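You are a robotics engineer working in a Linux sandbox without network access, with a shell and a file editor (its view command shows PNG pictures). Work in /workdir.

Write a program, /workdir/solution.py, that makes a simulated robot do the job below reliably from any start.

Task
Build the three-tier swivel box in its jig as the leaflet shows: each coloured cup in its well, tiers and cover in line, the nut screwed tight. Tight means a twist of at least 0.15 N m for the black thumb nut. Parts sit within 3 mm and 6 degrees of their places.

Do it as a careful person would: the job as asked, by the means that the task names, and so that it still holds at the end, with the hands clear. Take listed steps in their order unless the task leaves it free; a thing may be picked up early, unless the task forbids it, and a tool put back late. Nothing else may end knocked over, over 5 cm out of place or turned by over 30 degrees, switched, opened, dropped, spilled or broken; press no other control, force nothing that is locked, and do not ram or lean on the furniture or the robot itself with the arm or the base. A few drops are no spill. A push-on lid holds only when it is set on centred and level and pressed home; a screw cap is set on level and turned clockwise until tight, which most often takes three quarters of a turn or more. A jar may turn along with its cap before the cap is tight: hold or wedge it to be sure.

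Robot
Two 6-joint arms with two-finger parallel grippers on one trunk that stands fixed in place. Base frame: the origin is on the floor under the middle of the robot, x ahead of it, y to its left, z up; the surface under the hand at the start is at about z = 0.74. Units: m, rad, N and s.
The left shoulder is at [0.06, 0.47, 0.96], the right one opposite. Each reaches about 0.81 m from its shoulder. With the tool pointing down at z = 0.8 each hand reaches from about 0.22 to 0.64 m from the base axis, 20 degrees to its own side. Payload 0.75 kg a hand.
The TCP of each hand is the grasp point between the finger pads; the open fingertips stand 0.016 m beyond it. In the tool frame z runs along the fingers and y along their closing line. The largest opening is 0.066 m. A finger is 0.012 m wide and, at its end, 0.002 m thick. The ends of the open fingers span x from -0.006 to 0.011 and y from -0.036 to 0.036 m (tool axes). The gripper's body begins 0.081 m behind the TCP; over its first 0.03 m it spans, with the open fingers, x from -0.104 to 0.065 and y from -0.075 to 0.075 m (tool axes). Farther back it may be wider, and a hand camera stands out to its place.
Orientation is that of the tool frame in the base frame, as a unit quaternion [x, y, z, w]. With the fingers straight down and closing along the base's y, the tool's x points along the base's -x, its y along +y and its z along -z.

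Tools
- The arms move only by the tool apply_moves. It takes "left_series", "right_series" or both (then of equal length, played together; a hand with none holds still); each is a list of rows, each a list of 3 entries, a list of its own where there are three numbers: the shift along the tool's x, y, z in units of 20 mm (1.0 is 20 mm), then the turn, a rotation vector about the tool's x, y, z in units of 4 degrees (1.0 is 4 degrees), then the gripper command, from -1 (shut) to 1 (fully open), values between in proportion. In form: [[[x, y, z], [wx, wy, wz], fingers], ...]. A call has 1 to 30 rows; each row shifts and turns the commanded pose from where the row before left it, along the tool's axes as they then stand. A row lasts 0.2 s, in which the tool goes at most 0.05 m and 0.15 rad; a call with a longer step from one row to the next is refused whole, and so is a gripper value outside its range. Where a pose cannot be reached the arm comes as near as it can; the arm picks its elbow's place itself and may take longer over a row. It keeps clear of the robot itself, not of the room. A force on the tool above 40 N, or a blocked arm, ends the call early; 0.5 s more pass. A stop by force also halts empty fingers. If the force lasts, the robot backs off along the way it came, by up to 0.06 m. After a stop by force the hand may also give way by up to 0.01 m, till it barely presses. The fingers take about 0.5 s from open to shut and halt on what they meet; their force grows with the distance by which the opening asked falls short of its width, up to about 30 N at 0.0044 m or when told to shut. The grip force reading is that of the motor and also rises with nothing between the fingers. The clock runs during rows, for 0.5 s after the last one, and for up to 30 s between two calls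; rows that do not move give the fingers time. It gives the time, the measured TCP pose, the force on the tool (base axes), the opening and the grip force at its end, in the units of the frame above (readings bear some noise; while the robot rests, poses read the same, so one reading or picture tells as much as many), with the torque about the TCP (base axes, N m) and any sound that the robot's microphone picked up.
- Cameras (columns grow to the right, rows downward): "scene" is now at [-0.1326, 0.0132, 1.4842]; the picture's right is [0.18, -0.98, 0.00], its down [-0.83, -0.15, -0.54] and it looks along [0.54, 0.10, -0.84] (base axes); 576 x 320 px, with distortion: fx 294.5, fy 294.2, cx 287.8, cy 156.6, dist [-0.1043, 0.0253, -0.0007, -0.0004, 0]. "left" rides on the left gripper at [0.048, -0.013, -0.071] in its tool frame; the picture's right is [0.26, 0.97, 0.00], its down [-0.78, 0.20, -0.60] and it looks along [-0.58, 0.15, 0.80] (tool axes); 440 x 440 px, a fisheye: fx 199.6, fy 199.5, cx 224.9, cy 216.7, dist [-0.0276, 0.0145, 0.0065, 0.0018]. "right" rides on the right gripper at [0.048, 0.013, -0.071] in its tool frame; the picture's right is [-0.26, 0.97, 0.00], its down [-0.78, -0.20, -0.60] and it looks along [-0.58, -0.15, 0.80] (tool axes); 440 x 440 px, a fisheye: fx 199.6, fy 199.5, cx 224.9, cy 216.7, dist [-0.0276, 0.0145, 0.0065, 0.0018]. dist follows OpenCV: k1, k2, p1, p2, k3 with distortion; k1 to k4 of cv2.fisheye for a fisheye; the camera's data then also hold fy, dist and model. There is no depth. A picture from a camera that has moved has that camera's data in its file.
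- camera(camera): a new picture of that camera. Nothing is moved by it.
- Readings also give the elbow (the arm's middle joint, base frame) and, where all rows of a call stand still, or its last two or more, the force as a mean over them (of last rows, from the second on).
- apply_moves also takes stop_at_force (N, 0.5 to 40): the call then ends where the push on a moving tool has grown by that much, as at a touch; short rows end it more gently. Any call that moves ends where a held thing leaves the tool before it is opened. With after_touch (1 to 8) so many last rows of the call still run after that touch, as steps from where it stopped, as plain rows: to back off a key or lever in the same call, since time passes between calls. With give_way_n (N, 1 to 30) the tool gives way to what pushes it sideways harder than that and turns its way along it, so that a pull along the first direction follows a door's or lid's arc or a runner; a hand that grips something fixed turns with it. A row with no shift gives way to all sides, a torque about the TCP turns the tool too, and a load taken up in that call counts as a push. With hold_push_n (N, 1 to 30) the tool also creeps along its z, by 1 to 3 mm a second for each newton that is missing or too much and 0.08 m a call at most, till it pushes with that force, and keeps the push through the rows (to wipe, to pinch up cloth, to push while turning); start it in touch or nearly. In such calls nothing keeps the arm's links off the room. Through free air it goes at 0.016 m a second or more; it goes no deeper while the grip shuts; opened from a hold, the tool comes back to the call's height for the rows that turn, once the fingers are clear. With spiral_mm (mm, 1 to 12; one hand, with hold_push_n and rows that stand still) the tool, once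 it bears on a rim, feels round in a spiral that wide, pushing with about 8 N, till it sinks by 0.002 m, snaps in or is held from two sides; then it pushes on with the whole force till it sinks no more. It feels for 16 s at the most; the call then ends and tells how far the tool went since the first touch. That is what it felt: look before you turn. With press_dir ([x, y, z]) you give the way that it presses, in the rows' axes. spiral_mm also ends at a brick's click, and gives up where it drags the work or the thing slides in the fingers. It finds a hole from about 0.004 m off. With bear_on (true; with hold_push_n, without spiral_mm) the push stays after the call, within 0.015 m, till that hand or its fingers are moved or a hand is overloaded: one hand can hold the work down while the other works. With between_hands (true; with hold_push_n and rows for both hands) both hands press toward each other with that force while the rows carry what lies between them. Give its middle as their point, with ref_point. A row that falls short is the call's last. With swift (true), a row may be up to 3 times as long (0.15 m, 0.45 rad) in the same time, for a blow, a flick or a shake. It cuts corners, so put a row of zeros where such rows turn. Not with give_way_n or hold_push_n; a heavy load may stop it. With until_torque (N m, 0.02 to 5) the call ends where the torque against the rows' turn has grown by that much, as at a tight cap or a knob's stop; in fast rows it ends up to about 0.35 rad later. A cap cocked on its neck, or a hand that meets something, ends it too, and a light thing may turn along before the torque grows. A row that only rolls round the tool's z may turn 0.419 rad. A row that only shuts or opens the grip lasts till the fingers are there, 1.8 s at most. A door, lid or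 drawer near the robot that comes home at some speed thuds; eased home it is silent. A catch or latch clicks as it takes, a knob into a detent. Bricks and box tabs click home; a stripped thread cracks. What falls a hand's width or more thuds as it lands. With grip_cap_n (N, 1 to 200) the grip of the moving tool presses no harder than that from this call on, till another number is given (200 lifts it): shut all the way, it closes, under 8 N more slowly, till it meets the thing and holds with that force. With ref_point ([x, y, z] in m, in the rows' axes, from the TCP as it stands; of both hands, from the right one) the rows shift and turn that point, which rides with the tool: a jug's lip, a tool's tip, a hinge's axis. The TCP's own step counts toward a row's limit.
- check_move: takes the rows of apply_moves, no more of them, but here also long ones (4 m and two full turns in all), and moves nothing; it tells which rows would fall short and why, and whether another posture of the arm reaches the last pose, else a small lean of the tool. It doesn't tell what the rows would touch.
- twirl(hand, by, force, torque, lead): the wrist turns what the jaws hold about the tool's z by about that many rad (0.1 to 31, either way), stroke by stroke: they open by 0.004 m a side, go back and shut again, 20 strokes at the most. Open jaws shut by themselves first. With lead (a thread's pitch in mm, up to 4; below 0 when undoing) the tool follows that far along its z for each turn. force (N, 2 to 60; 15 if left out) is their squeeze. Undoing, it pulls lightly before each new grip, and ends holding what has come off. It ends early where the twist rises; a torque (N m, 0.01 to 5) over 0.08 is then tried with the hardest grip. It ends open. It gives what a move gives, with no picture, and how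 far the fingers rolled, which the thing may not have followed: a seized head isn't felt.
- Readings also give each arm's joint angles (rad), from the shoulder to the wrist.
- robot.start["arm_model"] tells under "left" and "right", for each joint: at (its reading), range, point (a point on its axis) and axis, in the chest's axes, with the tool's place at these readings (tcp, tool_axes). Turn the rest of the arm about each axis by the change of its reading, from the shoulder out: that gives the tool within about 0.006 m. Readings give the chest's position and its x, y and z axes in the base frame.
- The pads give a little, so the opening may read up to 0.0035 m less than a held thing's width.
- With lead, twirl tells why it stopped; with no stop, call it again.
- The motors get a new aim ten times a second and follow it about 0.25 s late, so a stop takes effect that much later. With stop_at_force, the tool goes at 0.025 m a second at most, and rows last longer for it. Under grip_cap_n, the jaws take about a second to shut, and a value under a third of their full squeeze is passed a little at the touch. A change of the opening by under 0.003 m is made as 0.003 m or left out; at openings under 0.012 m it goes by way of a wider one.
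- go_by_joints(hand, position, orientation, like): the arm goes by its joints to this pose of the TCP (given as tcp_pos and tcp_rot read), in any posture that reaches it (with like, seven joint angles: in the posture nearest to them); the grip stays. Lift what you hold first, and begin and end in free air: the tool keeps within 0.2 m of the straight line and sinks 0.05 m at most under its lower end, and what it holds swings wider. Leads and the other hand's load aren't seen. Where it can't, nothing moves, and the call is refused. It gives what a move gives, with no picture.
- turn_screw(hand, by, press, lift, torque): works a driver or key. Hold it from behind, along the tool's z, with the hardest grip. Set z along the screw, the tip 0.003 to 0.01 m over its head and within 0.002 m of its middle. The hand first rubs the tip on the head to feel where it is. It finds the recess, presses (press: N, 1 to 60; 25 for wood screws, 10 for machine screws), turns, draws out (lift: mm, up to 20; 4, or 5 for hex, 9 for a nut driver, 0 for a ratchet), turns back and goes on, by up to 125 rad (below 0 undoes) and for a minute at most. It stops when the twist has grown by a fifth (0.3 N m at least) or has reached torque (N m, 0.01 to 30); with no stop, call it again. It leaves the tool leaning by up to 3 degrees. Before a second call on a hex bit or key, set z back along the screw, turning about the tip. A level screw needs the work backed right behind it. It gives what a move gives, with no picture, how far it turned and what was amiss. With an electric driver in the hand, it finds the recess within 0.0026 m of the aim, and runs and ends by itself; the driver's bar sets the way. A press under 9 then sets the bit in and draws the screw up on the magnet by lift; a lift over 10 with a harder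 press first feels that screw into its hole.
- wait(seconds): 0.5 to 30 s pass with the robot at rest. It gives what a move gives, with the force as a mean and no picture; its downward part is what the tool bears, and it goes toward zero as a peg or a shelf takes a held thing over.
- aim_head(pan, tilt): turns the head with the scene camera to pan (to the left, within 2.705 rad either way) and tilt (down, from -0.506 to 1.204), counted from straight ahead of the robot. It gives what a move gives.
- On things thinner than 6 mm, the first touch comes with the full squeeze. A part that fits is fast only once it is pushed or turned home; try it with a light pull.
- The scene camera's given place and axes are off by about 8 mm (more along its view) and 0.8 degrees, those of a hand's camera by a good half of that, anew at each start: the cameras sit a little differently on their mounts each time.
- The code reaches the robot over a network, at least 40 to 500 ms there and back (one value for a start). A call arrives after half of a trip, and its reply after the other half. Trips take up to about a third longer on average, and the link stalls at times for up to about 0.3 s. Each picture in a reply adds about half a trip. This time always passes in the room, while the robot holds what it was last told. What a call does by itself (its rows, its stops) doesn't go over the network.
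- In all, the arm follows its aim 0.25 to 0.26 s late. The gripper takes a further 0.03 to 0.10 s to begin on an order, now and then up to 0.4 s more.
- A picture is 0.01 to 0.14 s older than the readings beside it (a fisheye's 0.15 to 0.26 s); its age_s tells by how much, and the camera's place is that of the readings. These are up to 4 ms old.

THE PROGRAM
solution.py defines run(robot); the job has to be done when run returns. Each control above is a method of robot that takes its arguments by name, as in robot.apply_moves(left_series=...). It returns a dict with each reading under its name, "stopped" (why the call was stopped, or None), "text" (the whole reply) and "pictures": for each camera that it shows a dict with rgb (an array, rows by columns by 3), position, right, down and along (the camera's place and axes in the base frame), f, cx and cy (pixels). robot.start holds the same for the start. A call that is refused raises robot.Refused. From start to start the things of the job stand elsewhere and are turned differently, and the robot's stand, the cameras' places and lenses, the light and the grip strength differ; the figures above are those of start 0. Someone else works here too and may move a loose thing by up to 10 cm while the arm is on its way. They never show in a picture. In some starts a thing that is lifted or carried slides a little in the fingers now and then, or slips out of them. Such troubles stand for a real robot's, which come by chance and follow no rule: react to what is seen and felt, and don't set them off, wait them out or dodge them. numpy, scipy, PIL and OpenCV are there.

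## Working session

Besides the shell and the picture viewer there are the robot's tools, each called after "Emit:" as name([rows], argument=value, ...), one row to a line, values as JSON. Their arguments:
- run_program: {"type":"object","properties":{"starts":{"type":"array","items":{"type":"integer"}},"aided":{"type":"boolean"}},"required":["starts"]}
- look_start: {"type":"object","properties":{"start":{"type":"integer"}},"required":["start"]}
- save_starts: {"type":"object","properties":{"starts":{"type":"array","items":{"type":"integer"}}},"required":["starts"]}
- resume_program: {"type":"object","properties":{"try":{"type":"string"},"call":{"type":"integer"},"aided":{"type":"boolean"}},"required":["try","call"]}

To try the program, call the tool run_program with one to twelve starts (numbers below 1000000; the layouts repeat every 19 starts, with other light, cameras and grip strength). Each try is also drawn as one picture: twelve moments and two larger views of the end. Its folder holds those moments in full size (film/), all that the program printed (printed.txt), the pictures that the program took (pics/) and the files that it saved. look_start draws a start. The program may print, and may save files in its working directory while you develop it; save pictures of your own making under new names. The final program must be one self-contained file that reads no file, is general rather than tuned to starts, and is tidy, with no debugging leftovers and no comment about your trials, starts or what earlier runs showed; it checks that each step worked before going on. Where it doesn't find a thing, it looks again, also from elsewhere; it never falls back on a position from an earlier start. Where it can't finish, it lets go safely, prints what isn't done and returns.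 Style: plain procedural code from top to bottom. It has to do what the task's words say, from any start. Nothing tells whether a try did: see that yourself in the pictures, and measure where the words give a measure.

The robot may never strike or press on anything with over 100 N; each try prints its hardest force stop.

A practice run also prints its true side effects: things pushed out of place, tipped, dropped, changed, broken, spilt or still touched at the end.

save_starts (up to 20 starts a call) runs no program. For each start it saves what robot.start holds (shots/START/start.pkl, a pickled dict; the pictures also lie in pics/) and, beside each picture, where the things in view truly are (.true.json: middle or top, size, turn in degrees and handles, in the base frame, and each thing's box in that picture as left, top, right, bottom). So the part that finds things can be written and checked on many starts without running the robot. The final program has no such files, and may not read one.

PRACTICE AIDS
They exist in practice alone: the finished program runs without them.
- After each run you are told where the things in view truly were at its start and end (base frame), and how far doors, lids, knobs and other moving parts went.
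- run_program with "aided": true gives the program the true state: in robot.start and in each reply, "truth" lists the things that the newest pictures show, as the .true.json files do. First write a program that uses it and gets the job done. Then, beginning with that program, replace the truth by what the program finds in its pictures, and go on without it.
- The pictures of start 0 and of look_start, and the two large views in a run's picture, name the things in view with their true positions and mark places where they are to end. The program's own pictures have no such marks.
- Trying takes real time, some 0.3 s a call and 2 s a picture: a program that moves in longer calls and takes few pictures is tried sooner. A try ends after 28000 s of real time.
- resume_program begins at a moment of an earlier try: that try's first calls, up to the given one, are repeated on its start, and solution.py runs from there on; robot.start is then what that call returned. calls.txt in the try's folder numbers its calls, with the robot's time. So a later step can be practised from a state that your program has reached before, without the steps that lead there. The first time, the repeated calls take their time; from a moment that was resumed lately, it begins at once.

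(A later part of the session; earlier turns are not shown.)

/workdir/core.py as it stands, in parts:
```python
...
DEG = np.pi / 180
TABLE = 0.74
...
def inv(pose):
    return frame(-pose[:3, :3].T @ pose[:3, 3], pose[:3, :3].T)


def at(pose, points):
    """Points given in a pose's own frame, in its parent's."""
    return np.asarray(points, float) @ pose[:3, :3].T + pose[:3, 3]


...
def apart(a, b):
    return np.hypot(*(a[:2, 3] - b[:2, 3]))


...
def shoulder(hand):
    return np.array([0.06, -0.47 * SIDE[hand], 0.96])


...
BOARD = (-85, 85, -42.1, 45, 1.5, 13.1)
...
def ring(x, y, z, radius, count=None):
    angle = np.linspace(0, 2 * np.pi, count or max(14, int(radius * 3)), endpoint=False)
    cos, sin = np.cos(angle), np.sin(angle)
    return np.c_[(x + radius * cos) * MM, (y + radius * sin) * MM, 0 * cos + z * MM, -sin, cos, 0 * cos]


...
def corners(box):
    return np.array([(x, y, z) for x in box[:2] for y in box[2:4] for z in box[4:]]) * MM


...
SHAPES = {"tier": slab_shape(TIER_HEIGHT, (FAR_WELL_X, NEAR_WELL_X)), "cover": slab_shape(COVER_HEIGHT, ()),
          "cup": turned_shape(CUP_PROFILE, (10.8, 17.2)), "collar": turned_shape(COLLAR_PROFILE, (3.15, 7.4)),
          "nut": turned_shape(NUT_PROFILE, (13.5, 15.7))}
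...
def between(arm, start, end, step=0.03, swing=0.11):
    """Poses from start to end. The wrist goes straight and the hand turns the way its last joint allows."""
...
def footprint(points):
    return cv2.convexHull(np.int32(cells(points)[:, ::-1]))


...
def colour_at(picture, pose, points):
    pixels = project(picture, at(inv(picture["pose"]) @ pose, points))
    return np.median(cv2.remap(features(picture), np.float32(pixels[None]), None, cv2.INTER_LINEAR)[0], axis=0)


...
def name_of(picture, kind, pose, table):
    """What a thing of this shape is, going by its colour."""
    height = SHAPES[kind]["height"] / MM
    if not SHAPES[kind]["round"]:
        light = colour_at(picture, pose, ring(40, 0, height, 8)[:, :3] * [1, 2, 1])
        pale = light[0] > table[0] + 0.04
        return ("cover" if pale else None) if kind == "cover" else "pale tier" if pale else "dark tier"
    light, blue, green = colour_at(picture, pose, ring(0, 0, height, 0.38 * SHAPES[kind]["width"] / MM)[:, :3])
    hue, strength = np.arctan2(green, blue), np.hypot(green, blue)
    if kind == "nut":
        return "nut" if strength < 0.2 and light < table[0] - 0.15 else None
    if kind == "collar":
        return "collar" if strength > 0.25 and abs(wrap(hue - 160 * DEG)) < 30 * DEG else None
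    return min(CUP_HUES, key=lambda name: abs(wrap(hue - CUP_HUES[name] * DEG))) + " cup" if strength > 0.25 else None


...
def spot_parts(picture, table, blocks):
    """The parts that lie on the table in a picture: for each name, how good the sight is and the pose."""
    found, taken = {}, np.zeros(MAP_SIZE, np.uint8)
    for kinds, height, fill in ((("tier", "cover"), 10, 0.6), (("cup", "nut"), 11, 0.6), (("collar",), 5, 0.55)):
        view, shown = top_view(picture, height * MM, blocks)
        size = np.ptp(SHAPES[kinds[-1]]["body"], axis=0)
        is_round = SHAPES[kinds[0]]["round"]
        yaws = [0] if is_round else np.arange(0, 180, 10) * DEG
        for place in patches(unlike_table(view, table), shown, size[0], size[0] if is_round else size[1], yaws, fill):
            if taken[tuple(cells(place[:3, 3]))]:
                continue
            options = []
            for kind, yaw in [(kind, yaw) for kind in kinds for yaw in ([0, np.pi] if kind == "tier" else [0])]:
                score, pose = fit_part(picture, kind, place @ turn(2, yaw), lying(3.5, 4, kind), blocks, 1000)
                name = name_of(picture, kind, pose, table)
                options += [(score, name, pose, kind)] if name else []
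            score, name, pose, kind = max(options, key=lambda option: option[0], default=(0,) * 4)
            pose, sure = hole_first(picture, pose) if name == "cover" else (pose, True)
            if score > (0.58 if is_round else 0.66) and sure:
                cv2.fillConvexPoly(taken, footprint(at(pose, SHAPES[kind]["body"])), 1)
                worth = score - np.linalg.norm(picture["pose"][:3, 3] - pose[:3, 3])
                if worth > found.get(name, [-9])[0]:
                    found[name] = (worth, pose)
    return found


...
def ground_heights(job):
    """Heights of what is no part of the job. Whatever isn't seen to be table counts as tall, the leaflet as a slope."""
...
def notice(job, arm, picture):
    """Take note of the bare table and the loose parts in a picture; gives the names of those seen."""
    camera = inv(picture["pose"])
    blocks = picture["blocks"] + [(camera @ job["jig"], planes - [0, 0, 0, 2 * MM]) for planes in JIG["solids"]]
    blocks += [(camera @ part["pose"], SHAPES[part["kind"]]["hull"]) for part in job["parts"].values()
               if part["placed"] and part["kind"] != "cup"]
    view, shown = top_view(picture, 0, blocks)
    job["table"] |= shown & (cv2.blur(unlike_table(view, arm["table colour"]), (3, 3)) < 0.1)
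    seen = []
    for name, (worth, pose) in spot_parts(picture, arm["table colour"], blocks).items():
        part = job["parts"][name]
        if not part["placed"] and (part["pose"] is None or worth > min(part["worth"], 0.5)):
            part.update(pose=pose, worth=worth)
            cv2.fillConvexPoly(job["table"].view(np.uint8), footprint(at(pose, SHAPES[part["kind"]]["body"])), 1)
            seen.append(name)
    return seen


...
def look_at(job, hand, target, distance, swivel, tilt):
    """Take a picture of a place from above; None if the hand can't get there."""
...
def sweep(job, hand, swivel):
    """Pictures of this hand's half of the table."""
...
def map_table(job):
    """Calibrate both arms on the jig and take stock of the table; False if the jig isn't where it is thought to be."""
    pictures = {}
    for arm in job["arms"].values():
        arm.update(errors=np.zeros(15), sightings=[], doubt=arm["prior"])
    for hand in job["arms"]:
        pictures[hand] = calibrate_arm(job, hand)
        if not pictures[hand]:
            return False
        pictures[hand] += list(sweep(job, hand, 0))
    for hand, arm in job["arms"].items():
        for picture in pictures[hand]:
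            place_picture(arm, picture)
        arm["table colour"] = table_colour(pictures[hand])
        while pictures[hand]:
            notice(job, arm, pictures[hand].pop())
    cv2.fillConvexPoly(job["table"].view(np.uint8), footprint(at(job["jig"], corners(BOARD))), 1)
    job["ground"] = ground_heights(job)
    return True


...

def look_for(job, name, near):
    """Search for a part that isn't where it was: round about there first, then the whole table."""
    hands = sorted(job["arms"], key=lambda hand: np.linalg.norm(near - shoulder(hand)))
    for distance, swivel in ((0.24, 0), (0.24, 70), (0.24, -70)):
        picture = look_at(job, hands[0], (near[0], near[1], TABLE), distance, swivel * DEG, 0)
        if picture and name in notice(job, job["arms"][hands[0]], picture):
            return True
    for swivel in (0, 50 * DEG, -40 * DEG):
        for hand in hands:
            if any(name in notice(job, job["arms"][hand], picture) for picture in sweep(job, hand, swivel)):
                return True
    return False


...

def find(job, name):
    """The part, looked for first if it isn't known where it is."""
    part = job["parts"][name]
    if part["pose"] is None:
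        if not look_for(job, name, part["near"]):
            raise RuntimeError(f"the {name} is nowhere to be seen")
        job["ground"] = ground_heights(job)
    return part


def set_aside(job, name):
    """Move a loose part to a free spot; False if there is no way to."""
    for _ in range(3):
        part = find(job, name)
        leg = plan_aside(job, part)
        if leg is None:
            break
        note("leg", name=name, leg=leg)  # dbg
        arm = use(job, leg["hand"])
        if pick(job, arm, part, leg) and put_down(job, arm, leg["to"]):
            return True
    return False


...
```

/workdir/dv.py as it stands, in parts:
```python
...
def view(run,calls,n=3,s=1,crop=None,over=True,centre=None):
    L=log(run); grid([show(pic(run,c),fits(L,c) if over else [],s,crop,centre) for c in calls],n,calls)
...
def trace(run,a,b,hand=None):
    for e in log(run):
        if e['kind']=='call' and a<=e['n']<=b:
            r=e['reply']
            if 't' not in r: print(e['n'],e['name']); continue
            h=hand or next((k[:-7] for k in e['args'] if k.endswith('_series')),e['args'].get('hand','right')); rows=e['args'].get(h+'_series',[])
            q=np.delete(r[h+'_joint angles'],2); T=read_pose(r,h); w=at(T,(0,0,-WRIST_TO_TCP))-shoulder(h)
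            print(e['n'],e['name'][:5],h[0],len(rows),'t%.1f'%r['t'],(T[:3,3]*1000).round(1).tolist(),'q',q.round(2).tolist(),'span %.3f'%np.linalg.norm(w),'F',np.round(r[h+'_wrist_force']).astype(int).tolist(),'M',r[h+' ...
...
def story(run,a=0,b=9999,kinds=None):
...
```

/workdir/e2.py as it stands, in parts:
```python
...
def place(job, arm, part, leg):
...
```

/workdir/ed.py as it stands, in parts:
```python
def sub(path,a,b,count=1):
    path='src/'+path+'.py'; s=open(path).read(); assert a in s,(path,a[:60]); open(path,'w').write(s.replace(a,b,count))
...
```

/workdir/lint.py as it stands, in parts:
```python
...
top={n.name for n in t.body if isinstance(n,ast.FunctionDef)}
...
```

```bash
cd /workdir; grep -n "def apart" -A3 core.py; grep -n "notice(\|spot_parts(\|\"worth\"" core.py; python - <<'E'
from ed import *
sub('p6_find','''        light = colour_at(picture, pose, ring(40, 0, height, 8)[:, :3] * [1, 2, 1])
        pale = light[0] > table[0] + 0.04
''','''        top = colour_at(picture, pose, ring(40, 0, height, 8)[:, :3] * [1, 2, 1])
        pale = top[0] > colour_at(picture, pose, ring(0, 0, 0, 60)[:, :3] * [1.5, 1, 1])[0]
''')
sub('p6_find','''    """The parts that lie on the table in a picture: for each name, how good the sight is and the pose."""
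    found, taken = {}, np''','''    """The parts that lie on the table in a picture, each as its name, how good the sight is, and its pose."""
    sights, taken = [], np''')
sub('p6_find','''                worth = score - np.linalg.norm(picture["pose"][:3, 3] - pose[:3, 3])
                if worth > found.get(name, [-9])[0]:
                    found[name] = (worth, pose)
    return found
''','''                sights.append((name, score - np.linalg.norm(picture["pose"][:3, 3] - pose[:3, 3]), pose))
    return sights
''')
sub('p8_look','''    """Take note of the bare table and the loose parts in a picture; gives the names of those seen."""''','''    """Take note of the bare table in a picture; gives the sights of loose parts in it."""''')
sub('p8_look','''    seen = []
    for name, (worth, pose) in spot_parts(picture, arm["table colour"], blocks).items():
        part = job["parts"][name]
        if not part["placed"] and (part["pose"] is None or worth > min(part["worth"], 0.5)):
            part.update(pose=pose, worth=worth)
            cv2.fillConvexPoly(job["table"].view(np.uint8), footprint(at(pose, SHAPES[part["kind"]]["body"])), 1)
            seen.append(name)
    return seen
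''','''    return spot_parts(picture, arm["table colour"], blocks)


def is_taken(job, name, pose):
    """Whether a part of another name is known to lie at this place."""
    return any((np.abs((inv(part["pose"]) @ pose)[:2, 3]) < SHAPES[part["kind"]]["body"][:, :2].max(0)).all()
               for other, part in job["parts"].items() if other != name and part["pose"] is not None)


def take_stock(job, sights):
    """Put each loose part down for the place where it was seen most and best, and never two for one place."""
    support = [worth + sum(1 + other[1] for other in sights if other[0] == name and apart(other[2], pose) < 0.012)
               for name, worth, pose in sights]
    settled = {name for name, part in job["parts"].items() if part["placed"]}
    for name, worth, pose in [sights[index] for index in np.argsort(support)[::-1]]:
        part = job["parts"][name]
        if name not in settled and not is_taken(job, name, pose):
            settled.add(name)
            if part["pose"] is None or worth > min(part["worth"], 0.5):
                part.update(pose=pose, worth=worth)
                cv2.fillConvexPoly(job["table"].view(np.uint8), footprint(at(pose, SHAPES[part["kind"]]["body"])), 1)
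    job["ground"] = ground_heights(job)
''')
sub('p8_look','''    pictures = {}
    for arm in job["arms"].values():
        arm.update(errors''','''    pictures, sights = {}, []
    for arm in job["arms"].values():
        arm.update(errors''')
sub('p8_look','''            notice(job, arm, pictures[hand].pop())
    cv2.fillConvexPoly(job["table"].view(np.uint8), footprint(at(job["jig"], corners(BOARD))), 1)
    job["ground"] = ground_heights(job)
''','''            sights += notice(job, arm, pictures[hand].pop())
    cv2.fillConvexPoly(job["table"].view(np.uint8), footprint(at(job["jig"], corners(BOARD))), 1)
    take_stock(job, sights)
''')
between('p8_look','def look_for(job, name, near):','@@@','') if False else None
s=open('src/p8_look.py').read()
i=s.index('def look_for(job, name, near):')
s=s[:i]+'''def searching(job, near):
    """Hands and their pictures: round about a place first, then all over the table."""
    hands = sorted(job["arms"], key=lambda hand: np.linalg.norm(near - shoulder(hand)))
    for swivel in (0, 70 * DEG, -70 * DEG):
        picture = look_at(job, hands[0], (near[0], near[1], TABLE), 0.24, swivel, 0)
        if picture:
            yield hands[0], picture
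    for swivel, hand in product((0, 50 * DEG, -40 * DEG), hands):
        yield from ((hand, picture) for picture in sweep(job, hand, swivel))


def find(job, name):
    """The part, looked for first if it isn't known where it is."""
    part = job["parts"][name]
    if part["pose"] is not None:
        return part
    for hand, picture in searching(job, part["near"]):
        sights = notice(job, job["arms"][hand], picture)
        if any(seen == name and not is_taken(job, name, pose) for seen, _, pose in sights):
            take_stock(job, sights)
        if part["pose"] is not None:
            return part
    raise RuntimeError(f"the {name} is nowhere to be seen")


'''
open('src/p8_look.py','w').write(s)
between('p9d_task','def find(job, name):','def set_aside','')
E
sed -n 1,20p src/p9d_task.py; ./final.sh; grep -n "look_for" src/*; python -c "
from dv import *
r='035_start1014'
story(r,0,100); trace(r,38,76)"
```

```text
98:def apart(a, b):
99-    return np.hypot(*(a[:2, 3] - b[:2, 3]))
100-
101-
794:def spot_parts(picture, table, blocks):
1163:def notice(job, arm, picture):
1172:    for name, (worth, pose) in spot_parts(picture, arm["table colour"], blocks).items():
1174:        if not part["placed"] and (part["pose"] is None or worth > min(part["worth"], 0.5)):
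1257:            notice(job, arm, pictures[hand].pop())
1285:        if picture and name in notice(job, job["arms"][hands[0]], picture):
1289:            if any(name in notice(job, job["arms"][hand], picture) for picture in sweep(job, hand, swivel)):
# ---------------------------------------------------------------- the job

STEPS = [("red cup", FAR_WELL_X, 0), ("yellow cup", NEAR_WELL_X, 0), ("pale tier", 0, 0),
         ("green cup", FAR_WELL_X, 1), ("orange cup", NEAR_WELL_X, 1), ("dark tier", 0, 1),
         ("blue cup", FAR_WELL_X, 2), ("purple cup", NEAR_WELL_X, 2), ("cover", 0, 2),
         ("collar", POST_X, 3), ("nut", POST_X, 4)]
NOWHERE = shift(2, 0, TABLE)


def set_aside(job, name):
    """Move a loose part to a free spot; False if there is no way to."""
    for _ in range(3):
        part = find(job, name)
        leg = plan_aside(job, part)
        if leg is None:
            break
        note("leg", name=name, leg=leg)  # dbg
        arm = use(job, leg["hand"])
        if pick(job, arm, part, leg) and put_down(job, arm, leg["to"]):
            return True
unused set()
let_go shadow  unused  undefined {'trouble'}
run shadow  unused  undefined {'trouble'}
long [] lines 1947
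no doc ['frame', 'shift', 'inv', 'wrap', 'yaw_of', 'lean_of', 'upright', 'apart', 'shoulder', 'tool', 'line', 'ring', 'rim', 'uprights', 'corners', 'lathe', 'jig_shape', 'slab_shape', 'in_view', 'given_pose', 'new_arm', 'go_by_joints', 'move', 'set_fingers', 'place_picture', 'cells', 'footprint', 'disc', 'unlike_table', 'colour_at', 'hand_cloud', 'part_cloud', 'lift_needed', 'open_for', 'cheapest', 'least', 'parking_pose', 'park', 'holds', 'hole_of', 'run']
 missing []
38 red cup l  t-6 c0.4: p0.17/0.6,0.0 LOST
46 red cup l STAGE t12 c3.6: p0.79/2.8,0.7 p0.76/0.6,1.0 p0.79/1.6,1.3 G[-4.2,0.3,-0.1] LOST
61 red cup l STAGE t12 c3.6: p0.78/1.9,1.2 p0.74/0.9,1.0 p0.82/0.8,1.1 G[-4.4,1.8,-0.3] LOST
77 red cup l STAGE t23 c4.5: p0.80/1.7,1.6 p0.80/0.5,0.1 p0.75/0.4,-0.1 G[-2.8,0.7,1.3]
92 red cup r  t12 c0.3: p0.85/2.7,-0.7 p0.87/0.5,-0.6
38 camera
39 apply l 1 t109.8 [282.8, 291.3, 934.9] q [0.7, -0.15, 2.17, -0.05, 1.11, 0.65] span 0.333 F [2, -2, 4] M [0.22, 0.26, 0.01] w 0.0489 
40 apply l 12 t112.9 [283.7, 345.2, 806.1] q [0.53, 0.14, 2.38, -0.05, 0.72, -0.04] span 0.278 F [2, -2, 7] M [0.09, 0.2, 0.06] w 0.0489 
41 camera
42 apply l 1 t114.2 [283.3, 345.4, 805.9] q [0.53, 0.14, 2.38, -0.05, 0.71, -0.04] span 0.278 F [2, -1, 8] M [0.06, 0.22, 0.06] w 0.0489 
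43 apply l 3 t115.4 [283.9, 346.1, 844.9] q [0.54, 0.02, 2.35, -0.05, 0.87, -0.04] span 0.287 F [-1, 1, -13] M [-0.2, -0.23, 0.05] w 0.0489 
44 apply l 1 t116.5 [284.0, 345.9, 846.6] q [0.54, 0.02, 2.35, -0.05, 0.87, -0.04] span 0.287 F [1, 0, -12] M [-0.23, -0.27, 0.0] w 0.066 
45 apply l 9 t119.0 [306.3, 345.5, 911.4] q [0.5, -0.15, 2.26, -0.04, 1.01, -0.07] span 0.311 F [2, -1, 8] M [0.11, 0.33, 0.03] w 0.066 
46 camera
47 apply l 1 t124.0 [305.5, 346.1, 910.3] q [0.5, -0.15, 2.26, -0.04, 1.01, -0.07] span 0.310 F [0, 0, 4] M [-0.04, 0.0, 0.03] w 0.0421 
48 apply l 26 t129.9 [206.2, 323.1, 808.9] q [0.8, 0.12, 2.43, -0.01, 0.87, -2.31] span 0.266 F [3, -3, 8] M [0.29, 0.19, -0.06] w 0.0421 
49 camera
50 apply l 5 t131.9 [204.3, 326.3, 779.8] q [0.79, 0.22, 2.45, -0.01, 0.75, -2.32] span 0.260 F [3, -4, 7] M [0.26, 0.2, -0.03] w 0.0421 
51 camera
52 apply l 5 t134.0 [206.5, 326.6, 766.8] q [0.78, 0.27, 2.45, -0.01, 0.7, -2.33] span 0.260 F [-8, 8, 7] M [0.27, 0.19, 0.02] w 0.0421 
53 apply l 2 t135.1 [205.9, 325.2, 766.5] q [0.78, 0.27, 2.45, -0.01, 0.7, -2.33] span 0.260 F [-4, 7, 8] M [0.25, 0.21, -0.09] w 0.0421 
54 camera
55 apply l 1 t137.0 [206.1, 324.3, 766.2] q [0.79, 0.28, 2.45, -0.01, 0.7, -2.33] span 0.261 F [-1, 2, 11] M [0.3, 0.22, 0.03] w 0.0309 
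56 apply l 5 t138.7 [206.7, 323.6, 783.2] q [0.79, 0.21, 2.45, -0.02, 0.76, -2.31] span 0.261 F [1, -1, 1] M [0.15, 0.18, 0.02] w 0.0 STOP
57 apply l 1 t140.2 [206.7, 323.7, 783.2] q [0.79, 0.21, 2.45, -0.02, 0.75, -2.31] span 0.261 F [0, 0, 2] M [0.16, 0.14, 0.01] w 0.0491 
58 apply l 3 t141.5 [206.9, 326.1, 820.9] q [0.79, 0.08, 2.43, -0.02, 0.91, -2.31] span 0.265 F [-3, 2, -13] M [-0.29, -0.19, 0.12] w 0.0491 
59 apply l 1 t142.6 [207.5, 325.8, 821.9] q [0.79, 0.07, 2.43, -0.02, 0.91, -2.31] span 0.265 F [0, 0, -12] M [-0.26, -0.22, -0.06] w 0.066 
60 apply l 26 t148.5 [231.3, 319.8, 911.0] q [0.76, -0.31, 2.42, -0.05, 1.02, -0.06] span 0.269 F [1, -2, 8] M [0.16, 0.21, 0.04] w 0.066 
61 camera
62 apply l 1 t153.4 [230.6, 321.2, 909.7] q [0.75, -0.31, 2.42, -0.05, 1.01, -0.06] span 0.268 F [-3, 1, 3] M [0.03, 0.04, 0.06] w 0.0421 
63 apply l 24 t158.9 [203.9, 329.9, 807.2] q [0.78, 0.11, 2.45, -0.02, 0.85, -2.33] span 0.259 F [3, -2, 7] M [0.18, 0.29, 0.06] w 0.0421 
64 camera
65 apply l 5 t160.9 [207.0, 332.1, 780.9] q [0.77, 0.22, 2.46, -0.02, 0.75, -2.34] span 0.257 F [-8, 6, 6] M [0.25, 0.22, -0.03] w 0.0421 
66 camera
67 apply l 5 t162.9 [208.3, 330.2, 768.7] q [0.76, 0.26, 2.46, -0.01, 0.69, -2.34] span 0.257 F [0, 0, 7] M [0.25, 0.17, -0.05] w 0.0421 
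68 apply l 2 t164.0 [206.0, 330.5, 766.3] q [0.77, 0.27, 2.46, -0.02, 0.69, -2.34] span 0.258 F [0, 2, 4] M [-0.25, -0.19, 0.01] w 0.0421 
69 apply l 2 t165.1 [205.1, 332.7, 766.4] q [0.77, 0.27, 2.46, -0.02, 0.7, -2.34] span 0.257 F [-2, 1, 5] M [-0.27, -0.23, 0.1] w 0.0421 
70 camera
71 apply l 1 t167.0 [204.6, 333.8, 766.1] q [0.77, 0.27, 2.46, -0.02, 0.7, -2.34] span 0.258 F [-3, 3, 6] M [-0.3, -0.2, 0.06] w 0.0312 
72 apply l 5 t168.7 [203.3, 336.1, 783.7] q [0.77, 0.21, 2.46, -0.02, 0.78, -2.34] span 0.257 F [0, 1, 0] M [0.08, 0.08, 0.02] w 0.0 STOP
73 apply l 1 t169.8 [203.3, 336.0, 783.7] q [0.77, 0.21, 2.46, -0.02, 0.78, -2.34] span 0.257 F [0, 0, 0] M [0.12, 0.05, 0.0] w 0.0491 
74 apply l 3 t171.1 [203.6, 336.9, 821.4] q [0.77, 0.08, 2.44, -0.03, 0.94, -2.34] span 0.263 F [-2, 2, -12] M [-0.21, -0.18, 0.03] w 0.0491 
75 apply l 1 t172.2 [204.3, 337.8, 822.7] q [0.77, 0.07, 2.44, -0.03, 0.94, -2.33] span 0.263 F [-2, 1, -11] M [-0.3, -0.19, 0.06] w 0.066 
76 apply l 26 t178.1 [226.3, 333.4, 912.1] q [0.72, -0.36, 2.45, -0.05, 1.02, -0.07] span 0.259 F [0, -2, 8] M [0.15, 0.31, 0.04] w 0.066 
```

```bash
cd /workdir; ./mk.sh; cat src/p9b_box.py src/p9c_nut.py
```

```text
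# ---------------------------------------------------------------- stacking the box

SLABS = ("pale tier", "dark tier", "cover")
WELL_DEPTH = 19.0
CUP_LEAD = 5.0
NUT_LEAD = 3.2
CLEAR_OF_STOP = 3.5 * DEG
PROBES = [(0, 0), (0, 0), (1.5, 0), (-1.5, 0), (0, 1.5), (0, -1.5), (0, 0), (3, 0), (-3, 0),
          (1.5, 2), (-1.5, -2), (1.5, -2), (-1.5, 2), (0, 0)]


def hole_of(kind):
    return np.eye(4) if SHAPES[kind]["round"] else shift(POST_X * MM)


def on_post(job, kind, height, yaw=0.0):
    """The pose of a part that is threaded on the post with its foot so many millimetres above the table."""
    return job["jig"] @ shift(POST_X * MM, 0, height * MM) @ turn(2, yaw) @ inv(hole_of(kind))


def swivelling(kind, height, degrees):
    """The doubt about a part that is on the post."""
    return spread((0.8, 0.8, height), (0.3, 0.3, 0.01 if SHAPES[kind]["round"] else degrees), hole_of(kind))


def in_well(job, x, level):
    """Where a cup is let go: with its foot just inside a well of the topmost tier."""
    tier = job["parts"][SLABS[level - 1]]["pose"] if level else job["jig"]
    return upright(*at(tier, (x * MM, 0, 0))[:2], TABLE + (LEVELS[level] - CUP_LEAD) * MM, 0)


def look_at_box(job, arm):
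    """A picture in which the held part is measured and the arm is calibrated afresh."""
    picture = take_picture(arm)
    if arm["held"]:
        sight_held(arm, picture)
    sight_jig(job, arm, picture)
    return picture


def cocked(seat, heading):
    """The pose of a cup that is caught askew in its well, with its rim highest towards a heading."""
    middle = shift(z=8.6 * MM)
    return shift(z=4.9 * MM) @ seat @ middle @ turn(2, heading) @ turn(1, -35 * DEG) @ inv(middle)


def sight_in_well(job, arm, name, seat):
    """The pose of a cup in its well, be it level or cocked; None if it isn't seen there."""
    picture = look_at_box(job, arm)
    camera = inv(picture["pose"])
    blocks = picture["blocks"] + [(camera @ job["jig"], planes) for planes in JIG["solids"][2:]]
    doubt = doubt_at(picture, seat) + spread((1.2, 1.2, 0.7), (1, 1, 0.01))
    fits = [search(picture, CUP_MOUTH, camera @ seat, doubt, blocks)]
    blocks.append((camera @ seat, solid(corners((-40, 40, -40, 40, 0, WELL_DEPTH)))))
    shape, doubt = dict(SHAPES["cup"], edges=CUP_MOUTH["edges"]), spread(1, (6, 6, 0.01), shift(z=8.6 * MM))
    fits += [search(picture, shape, camera @ cocked(seat, heading), doubt, blocks, 300, 1)
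             for heading in np.arange(0, 360, 30) * DEG]
    fit = max(filter(None, fits), key=evidence, default=None)
    fit and say("%s%.2f%s" % ("home" if fit is fits[0] else "COCKED", fit["score"], f1(gap(seat, picture["pose"] @ fit["pose"])[:3])))  # dbg
    if fit and fit["score"] > 0.45 and name_of(picture, "cup", picture["pose"] @ fit["pose"], None) == name:
        return picture["pose"] @ fit["pose"]
    return None


def press_level(arm, seat, pose):
    """Press the high side of a cocked cup down with the shut fingertips."""
    start, high = tool(arm), -pose[:2, 2] / np.hypot(*pose[:2, 2])
    tip = min(FINGERTIP @ start[:3, :3].T, key=lambda corner: corner[2])
    touch = frame(seat[:3, 3] + np.r_[10.5 * high, CUP_PROFILE[-1][1] - 2] * MM - tip, start[:3, :3])
    set_fingers(arm, 0)
    move(arm, shift(z=0.02) @ touch, 0.008, rest=2)
    settle(arm, shift(z=0.018) @ touch, MM, tries=3)
    move(arm, touch, 0.003, rest=2, free=False)
    note("down", miss=miss(arm, touch))  # dbg
    move(arm, shift(z=0.02) @ touch, 0.008)
    move(arm, start, 0.01, rest=1)
    set_fingers(arm, open_for("cup"))


def lower_cup(job, arm, goal, x, level):
    """Bring the held cup's foot as far into its well as the fingertips allow; gives its seat there."""
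    cup = arm["held"]
    move(arm, shift(z=0.015) @ goal @ inv(cup["in hand"]), 0.004, rest=2)
    picture = look_at_box(job, arm)
    if level:
        sight_part(job, arm, picture, job["parts"][SLABS[level - 1]], swivelling("tier", 0.2, 2))
    mouth = frame(in_well(job, x, level)[:3, 3], goal[:3, :3]) @ shift(z=CUP_LEAD * MM)
    lead = np.clip(at(inv(cup["in hand"]), FINGERTIP)[:, 2].min() - 1.5 * MM, 3 * MM, 7 * MM)
    goal = shift(z=-lead) @ mouth @ inv(cup["in hand"])
    settle(arm, shift(z=0.011) @ goal, 0.9 * MM, cup["in hand"])
    note("lined", miss=miss(arm, goal, cup["in hand"]))  # dbg
    for push in (1, 4):
        if miss(arm, goal, cup["in hand"])[2] > 2 * MM:
            move(arm, shift(z=-push * MM) @ goal, 0.004, rest=2, free=False)
            note("down", miss=miss(arm, goal, cup["in hand"]))  # dbg
    return shift(z=-WELL_DEPTH * MM) @ mouth


def put_in_well(job, arm, name, leg, x, level):
    """Lower the held cup into its well, let go, and see that it sits level there."""
    cup = arm["held"]
    if not bring_over(job, arm, leg, 0.024):
        return False
    seat = lower_cup(job, arm, leg["to"], x, level)
    if holds(arm, "cup"):
        release(arm, SHAPES["cup"]["width"] + 8 * MM)
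    else:
        lose(arm, cup)
    cup["pose"] = seat
    return settle_cup(job, arm, name)


def settle_cup(job, arm, name):
    """See that a cup is in its well, and press it level if it is cocked."""
    cup = job["parts"][name]
    for _ in range(4):
        pose = sight_in_well(job, arm, name, cup["pose"])
        if pose is None:
            move(arm, shift(z=0.015) @ tool(arm), 0.01, rest=2)
        elif lean_of(pose) > 12 * DEG:
            press_level(arm, cup["pose"], pose)
        else:
            return True
    if pose is None:
        return lose(arm, cup)
    raise RuntimeError(f"the {name} stays cocked in its well")


def sunk(job, arm):
    """How many millimetres the held part's hole is down the post: the less of what joints and picture tell."""
    part, picture = arm["held"], take_picture(arm)
    sight_held(arm, picture)
    hole = inv(picture["pose"]) @ picture["tool"] @ part["in hand"] @ hole_of(part["kind"])
    fit = fit_jig(job, arm, picture, spread(1, 0.3))
    jigs = [inv(picture["pose"]) @ job["jig"]] + ([fit["pose"]] if fit else [])
    say("dip%.1f/%s" % (POST_TOP - (inv(jigs[0]) @ hole)[2, 3] / MM, fit and f1((inv(fit["pose"]) @ hole)[:3, 3] - np.array([POST_X, 0, POST_TOP]) * MM)))  # dbg
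    return min(POST_TOP - (inv(jig) @ hole)[2, 3] / MM for jig in jigs)


def find_post(job, arm, entry):
    """Dip the held part onto the post's tip until its hole takes it. The post is loose, so a miss is lifted off."""
    part, hole = arm["held"], hole_of(arm["held"]["kind"])
    for along, across in PROBES:
        aim = frame(turn(2, yaw_of(tool(arm)))[:3, :2] @ (along * MM, across * MM)) @ entry
        move(arm, shift(z=0.007) @ aim @ inv(part["in hand"]), 0.004, rest=2)
        look_at_box(job, arm)
        settle(arm, shift(z=0.005) @ aim @ inv(part["in hand"]), 0.5 * MM, part["in hand"] @ hole)
        note("lined", miss=miss(arm, aim @ inv(part["in hand"]), part["in hand"] @ hole))  # dbg
        for push, promising in ((7.5, 0.7), (11, 3), (14, np.inf)):
            move(arm, shift(z=-push * MM) @ aim @ inv(part["in hand"]), 0.003, rest=2, free=False)
            depth = sunk(job, arm)
            if depth > (NUT_LEAD - 0.8 if part["kind"] == "nut" else 5) or not holds(arm, part["kind"]):
                return
            if depth < promising:
                break
        move(arm, shift(z=0.018) @ entry @ inv(part["in hand"]), 0.008, rest=2)
        look_at_box(job, arm)
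    raise RuntimeError(f"the hole of the {part['kind']} does not take the post")


def slide_down(arm, goal):
    """Lower the held part along the post a little at a time, so that it is never forced where it binds."""
    part, hole, tries = arm["held"], hole_of(arm["held"]["kind"]), 3
    left = lambda: miss(arm, goal @ inv(part["in hand"]), part["in hand"] @ hole)[2]
    while tries and left() > 0.5 * MM and holds(arm, part["kind"]):
        before = left()
        height = max(before - 0.013, -0.003 * (4 - tries))
        move(arm, shift(z=height) @ goal @ inv(part["in hand"]), 0.005, rest=2, free=False)
        note("down", miss=miss(arm, goal @ inv(part["in hand"]), part["in hand"] @ hole))  # dbg
        if left() > before - 0.003:
            tries -= 1
            sight_held(arm, take_picture(arm))


def height_on_post(job, arm, part, heights):
    """Look for a part on the post near each of these heights; gives the height found, or None."""
    kind, picture, fits = part["kind"], look_at_box(job, arm), []
    yaw = yaw_of(inv(job["jig"]) @ part["pose"])
    for height in heights:
        fits.append(fit_part(picture, kind, on_post(job, kind, height, yaw), swivelling(kind, 1.5, 2),
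                             blocks_for(job, arm, picture, part)))
    score, part["pose"] = max(fits, key=lambda fit: fit[0])
    say("seat%.2f%s,%.1f" % (score, f1(gap(on_post(job, kind, heights[0]), part["pose"] @ hole_of(kind) @ turn(2, -yaw_of(inv(job["jig"]) @ part["pose"])) @ inv(hole_of(kind)))[:3]), yaw_of(inv(job["jig"]) @ part["pose"]) / DEG))  # dbg
    return (part["pose"][2, 3] - TABLE) / MM if score > 0.5 else None


def put_on_post(job, arm, leg):
    """Thread the held part on the post, take it down, let go, and see that it is down."""
    part, goal = arm["held"], leg["to"]
    kind, seat = part["kind"], (goal[2, 3] - TABLE) / MM
    if not bring_over(job, arm, leg, (POST_TOP - seat + 24) * MM):
        return False
    find_post(job, arm, shift(z=(POST_TOP - seat) * MM) @ goal)
    snapshot("entered", job)  # dbg
    for _ in range(5):
        if kind != "nut":
            slide_down(arm, goal)
        release(arm, open_for(kind))
        highest = max(seat, (part["pose"][2, 3] - TABLE) / MM)
        height = height_on_post(job, arm, part, np.arange(seat, highest + 5, 4))
        if height is None:
            return lose(arm, part)
        if height < seat + 2:
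            part["pose"][2, 3] = goal[2, 3]
            return True
        say("STUCK")  # dbg
        move(arm, part["pose"] @ leg["grasp"], 0.005, rest=2)
        settle(arm, part["pose"] @ leg["grasp"], MM, tries=3)
        shut_on(arm, part)
        sight_held(arm, take_picture(arm))
    raise RuntimeError(f"the {kind} sticks on the post")


def square_up(job):
    """Swivel each tier and the cover against the jig's stop with the shut fingertips."""
    maps, points, options = height_maps(job), hand_cloud(0), []
    for hand, arm in job["arms"].items():
        for heading, tilt in ((heading, tilt) for heading in (75, 90, 105) for tilt in (34, 42, 50)):
            touches = [job["jig"] @ shift(-55 * MM, -21 * MM, height * MM) @ pointing(heading * DEG, tilt * DEG)
                       @ shift(2 * MM, 0, -16 * MM) for height in (LEVELS[:3] + LEVELS[1:4]) / 2]
            starts = [frame(-0.028 * job["jig"][:3, 1]) @ touch for touch in touches]
            cost = max(pose_cost(arm, maps, start, points, 0.03) for start in starts)
            options.append((cost if min(joint_room(arm, touch) for touch in touches) > 0.05 else np.inf,
                            (hand, starts, touches)))
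    cost, (hand, starts, touches) = cheapest(options)
    if not np.isfinite(cost):
        raise RuntimeError("the side of the box is out of reach")
    arm = use(job, hand)
    set_fingers(arm, 0)
    travel(job, arm, starts[0])
    for start, touch in zip(starts, touches):
        move(arm, start, 0.01, rest=1)
        move(arm, touch, 0.004, rest=2, free=False)
        note("down", miss=miss(arm, touch))  # dbg
        move(arm, start, 0.008, rest=1)
    move(arm, shift(z=0.05) @ starts[-1], 0.015)


def out_of_line(job):
    """The names of the slabs that a look from the side doesn't show in line with the jig."""
    hands = sorted(job["arms"], key=lambda hand: job["arms"][hand]["parked"])
    for hand, tilt in ((hand, tilt) for hand in hands for tilt in (25, 10)):
        target = at(job["jig"], (0, 0, 0.05))
        bearing = np.arctan2(*(target - shoulder(hand))[1::-1])
        picture = look_at(job, hand, target, 0.19, yaw_of(job["jig"]) + np.pi / 2 - bearing, tilt * DEG)
        if picture and sight_jig(job, job["arms"][hand], picture):
            break
    else:
        return list(SLABS)
    askew, camera = [], inv(picture["pose"])
    for level, name in enumerate(SLABS):
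        part = job["parts"][name]
        blocks = picture["blocks"] + [(camera @ on_post(job, job["parts"][other]["kind"], LEVELS[above]),
                                       SHAPES[job["parts"][other]["kind"]]["solids"][0])
                                      for above, other in enumerate(SLABS) if above > level]
        score, pose = fit_part(picture, part["kind"], on_post(job, part["kind"], LEVELS[level]),
                               swivelling(part["kind"], 0.3, 2), blocks)
        off = gap(on_post(job, part["kind"], LEVELS[level]), pose)
        say("line%.2f%s,%.1f" % (score, f1(off[:3]), off[5] / DEG))  # dbg
        if score < 0.45 or np.hypot(*off[:2]) > 2.3 * MM or abs(off[5]) > 2.5 * DEG:
            askew.append(name)
    return askew


# ---------------------------------------------------------------- screwing the nut

PITCH = 1.0
TIGHT, WRIST_FRICTION = 0.15, 0.05
FREE_TURNS = (POST_TOP - NUT_LEAD - LEVELS[4]) / PITCH


def nut_pose(job, heading):
    """Where the turns made so far have brought the nut, with its x towards a heading."""
    height = max(POST_TOP - NUT_LEAD - PITCH * job["turns"], LEVELS[4])
    return frame(on_post(job, "nut", height)[:3, 3]) @ turn(2, heading)


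def best_stroke(job):
    """The hand, the grasp and the headings, clockwise, that turn the nut in few strokes with a well bent elbow."""
    maps, points, options = height_maps(job, job["parts"]["nut"]), hand_cloud(open_for("nut")), []
    for hand, arm in job["arms"].items():
        headings = np.arctan2(*(nut_pose(job, 0)[:3, 3] - shoulder(hand))[1::-1]) + np.arange(120, -121, -5) * DEG
        for tilt in range(0, 50, 6):
            grasp = grasp_pose("nut", tilt)
            poses = [nut_pose(job, heading) @ grasp for heading in headings]
            costs = np.array([pose_cost(arm, maps, pose, points, 0.03) for pose in poses])
            elbows = np.array([joints_for(arm, pose)[2] for pose in poses])
            for bend, penalty in ((0.78, 0), (0.68, 1), (0.55, 3)):
                good = (costs < 4.5) & (elbows > bend)
                for span in np.split(np.arange(len(good)), np.flatnonzero(np.diff(good)) + 1):
                    if len(span) > 5 and good[span[0]]:
                        options.append((60 / len(span) + (tilt / 30) ** 2 + 0.3 * costs[span].mean() + penalty,
                                        (hand, grasp, headings[span[0]], headings[span[-1]])))
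    if not options:
        raise RuntimeError("the nut is out of reach for turning")
    return cheapest(options)[1]


def stroke(job, arm, grasp, start, end, until):
    """Turn the gripped nut from one heading towards another. Gives the heading reached.

    The pads roll off a nut that stands still, so strokes are short near the end and stop at a high twist.
    """
    heading = start
    while heading > end and job["turns"] < until and holds(arm, "nut"):
        step = min(heading - end, (60 if job["turns"] < FREE_TURNS - 1.2 else 15) * DEG)
        poses, count = [], int(np.ceil(step / 0.12))
        for _ in range(count):
            heading -= step / count + 1e-9
            job["turns"] += step / count / (2 * np.pi)
            poses.append(nut_pose(job, heading) @ grasp)
        if follow(arm, poses, rest=2, free=False):
            break
        job["twists"].append(arm["twist"] - WRIST_FRICTION)
        say("%.2f" % arm["twist"])  # dbg
        if job["twists"][-1] > TIGHT or (job["turns"] > FREE_TURNS + 0.15 and start - heading > 40 * DEG):
            break
    return heading


def is_tight(job):
    """The fingers ride over the knurls of a tight nut, so its twist is felt in peaks, and each sets it firmer."""
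    peaks = np.flatnonzero(np.array(job["twists"]) > TIGHT)
    return len(peaks) >= 8 or (len(peaks) >= 2 and len(job["twists"]) - peaks[0] > 30)


def grip_nut(job, arm, grasp, heading):
    """Shut the fingers on the nut, but only once they truly stand round it."""
    goal = nut_pose(job, heading) @ grasp
    for _ in range(3):
        look_at_box(job, arm)
        settle(arm, goal, 0.8 * MM, inv(grasp), 3)
        off = miss(arm, goal, inv(grasp))
        note("grasp", miss=off)  # dbg
        if np.hypot(*off[:2]) < 2.5 * MM and abs(off[2]) < 5 * MM:
            set_fingers(arm, 0)
            return holds(arm, "nut")
        move(arm, shift(z=0.012) @ goal, 0.005, rest=1)
        move(arm, goal, 0.004, rest=2)
    return False


def screw(job, until):
    """Turn the nut clockwise, stroke by stroke, until it has made so many turns in all or is tight.

    Gives the height at which it is then seen.
    """
    hand, grasp, start, end = best_stroke(job)
    say("\nscrew %s t%.0f %.0f" % (hand[0], np.arccos(-grasp[2, 2]) / DEG, (start - end) / DEG))  # dbg
    arm, nut, misses = use(job, hand), job["parts"]["nut"], 0
    set_fingers(arm, open_for("nut"))
    travel(job, arm, shift(z=0.02) @ nut_pose(job, start) @ grasp)
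    look_at_box(job, arm)
    move(arm, nut_pose(job, start) @ grasp, 0.005, rest=2)
    while not is_tight(job) and job["turns"] < until and misses < 4:
        say("| %.1f" % job["turns"])  # dbg
        gripped = grip_nut(job, arm, grasp, start)
        misses += not gripped
        heading = stroke(job, arm, grasp, start, end, until) if gripped else start
        set_fingers(arm, open_for("nut"))
        if gripped and not is_tight(job) and job["turns"] < until:
            follow(arm, [nut_pose(job, back) @ grasp for back in np.arange(start, heading, -0.12)[::-1]], rest=2)
    move(arm, shift(z=0.04) @ tool(arm), 0.012, rest=2)
    nut["pose"] = nut_pose(job, 0)
    height = height_on_post(job, arm, nut, [(nut["pose"][2, 3] - TABLE) / MM, POST_TOP - NUT_LEAD])
    if height is None:
        raise RuntimeError("the nut is no longer seen on the post")
    return height


def run_down(job):
    """Screw the nut to within a turn of the collar, and see that it has come down that far."""
    for _ in range(3):
        height = screw(job, FREE_TURNS - 1)
        if height < LEVELS[4] + PITCH + 3:
            return
        job["turns"] = (POST_TOP - NUT_LEAD - height) / PITCH
    raise RuntimeError("the nut does not run down its thread")
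```

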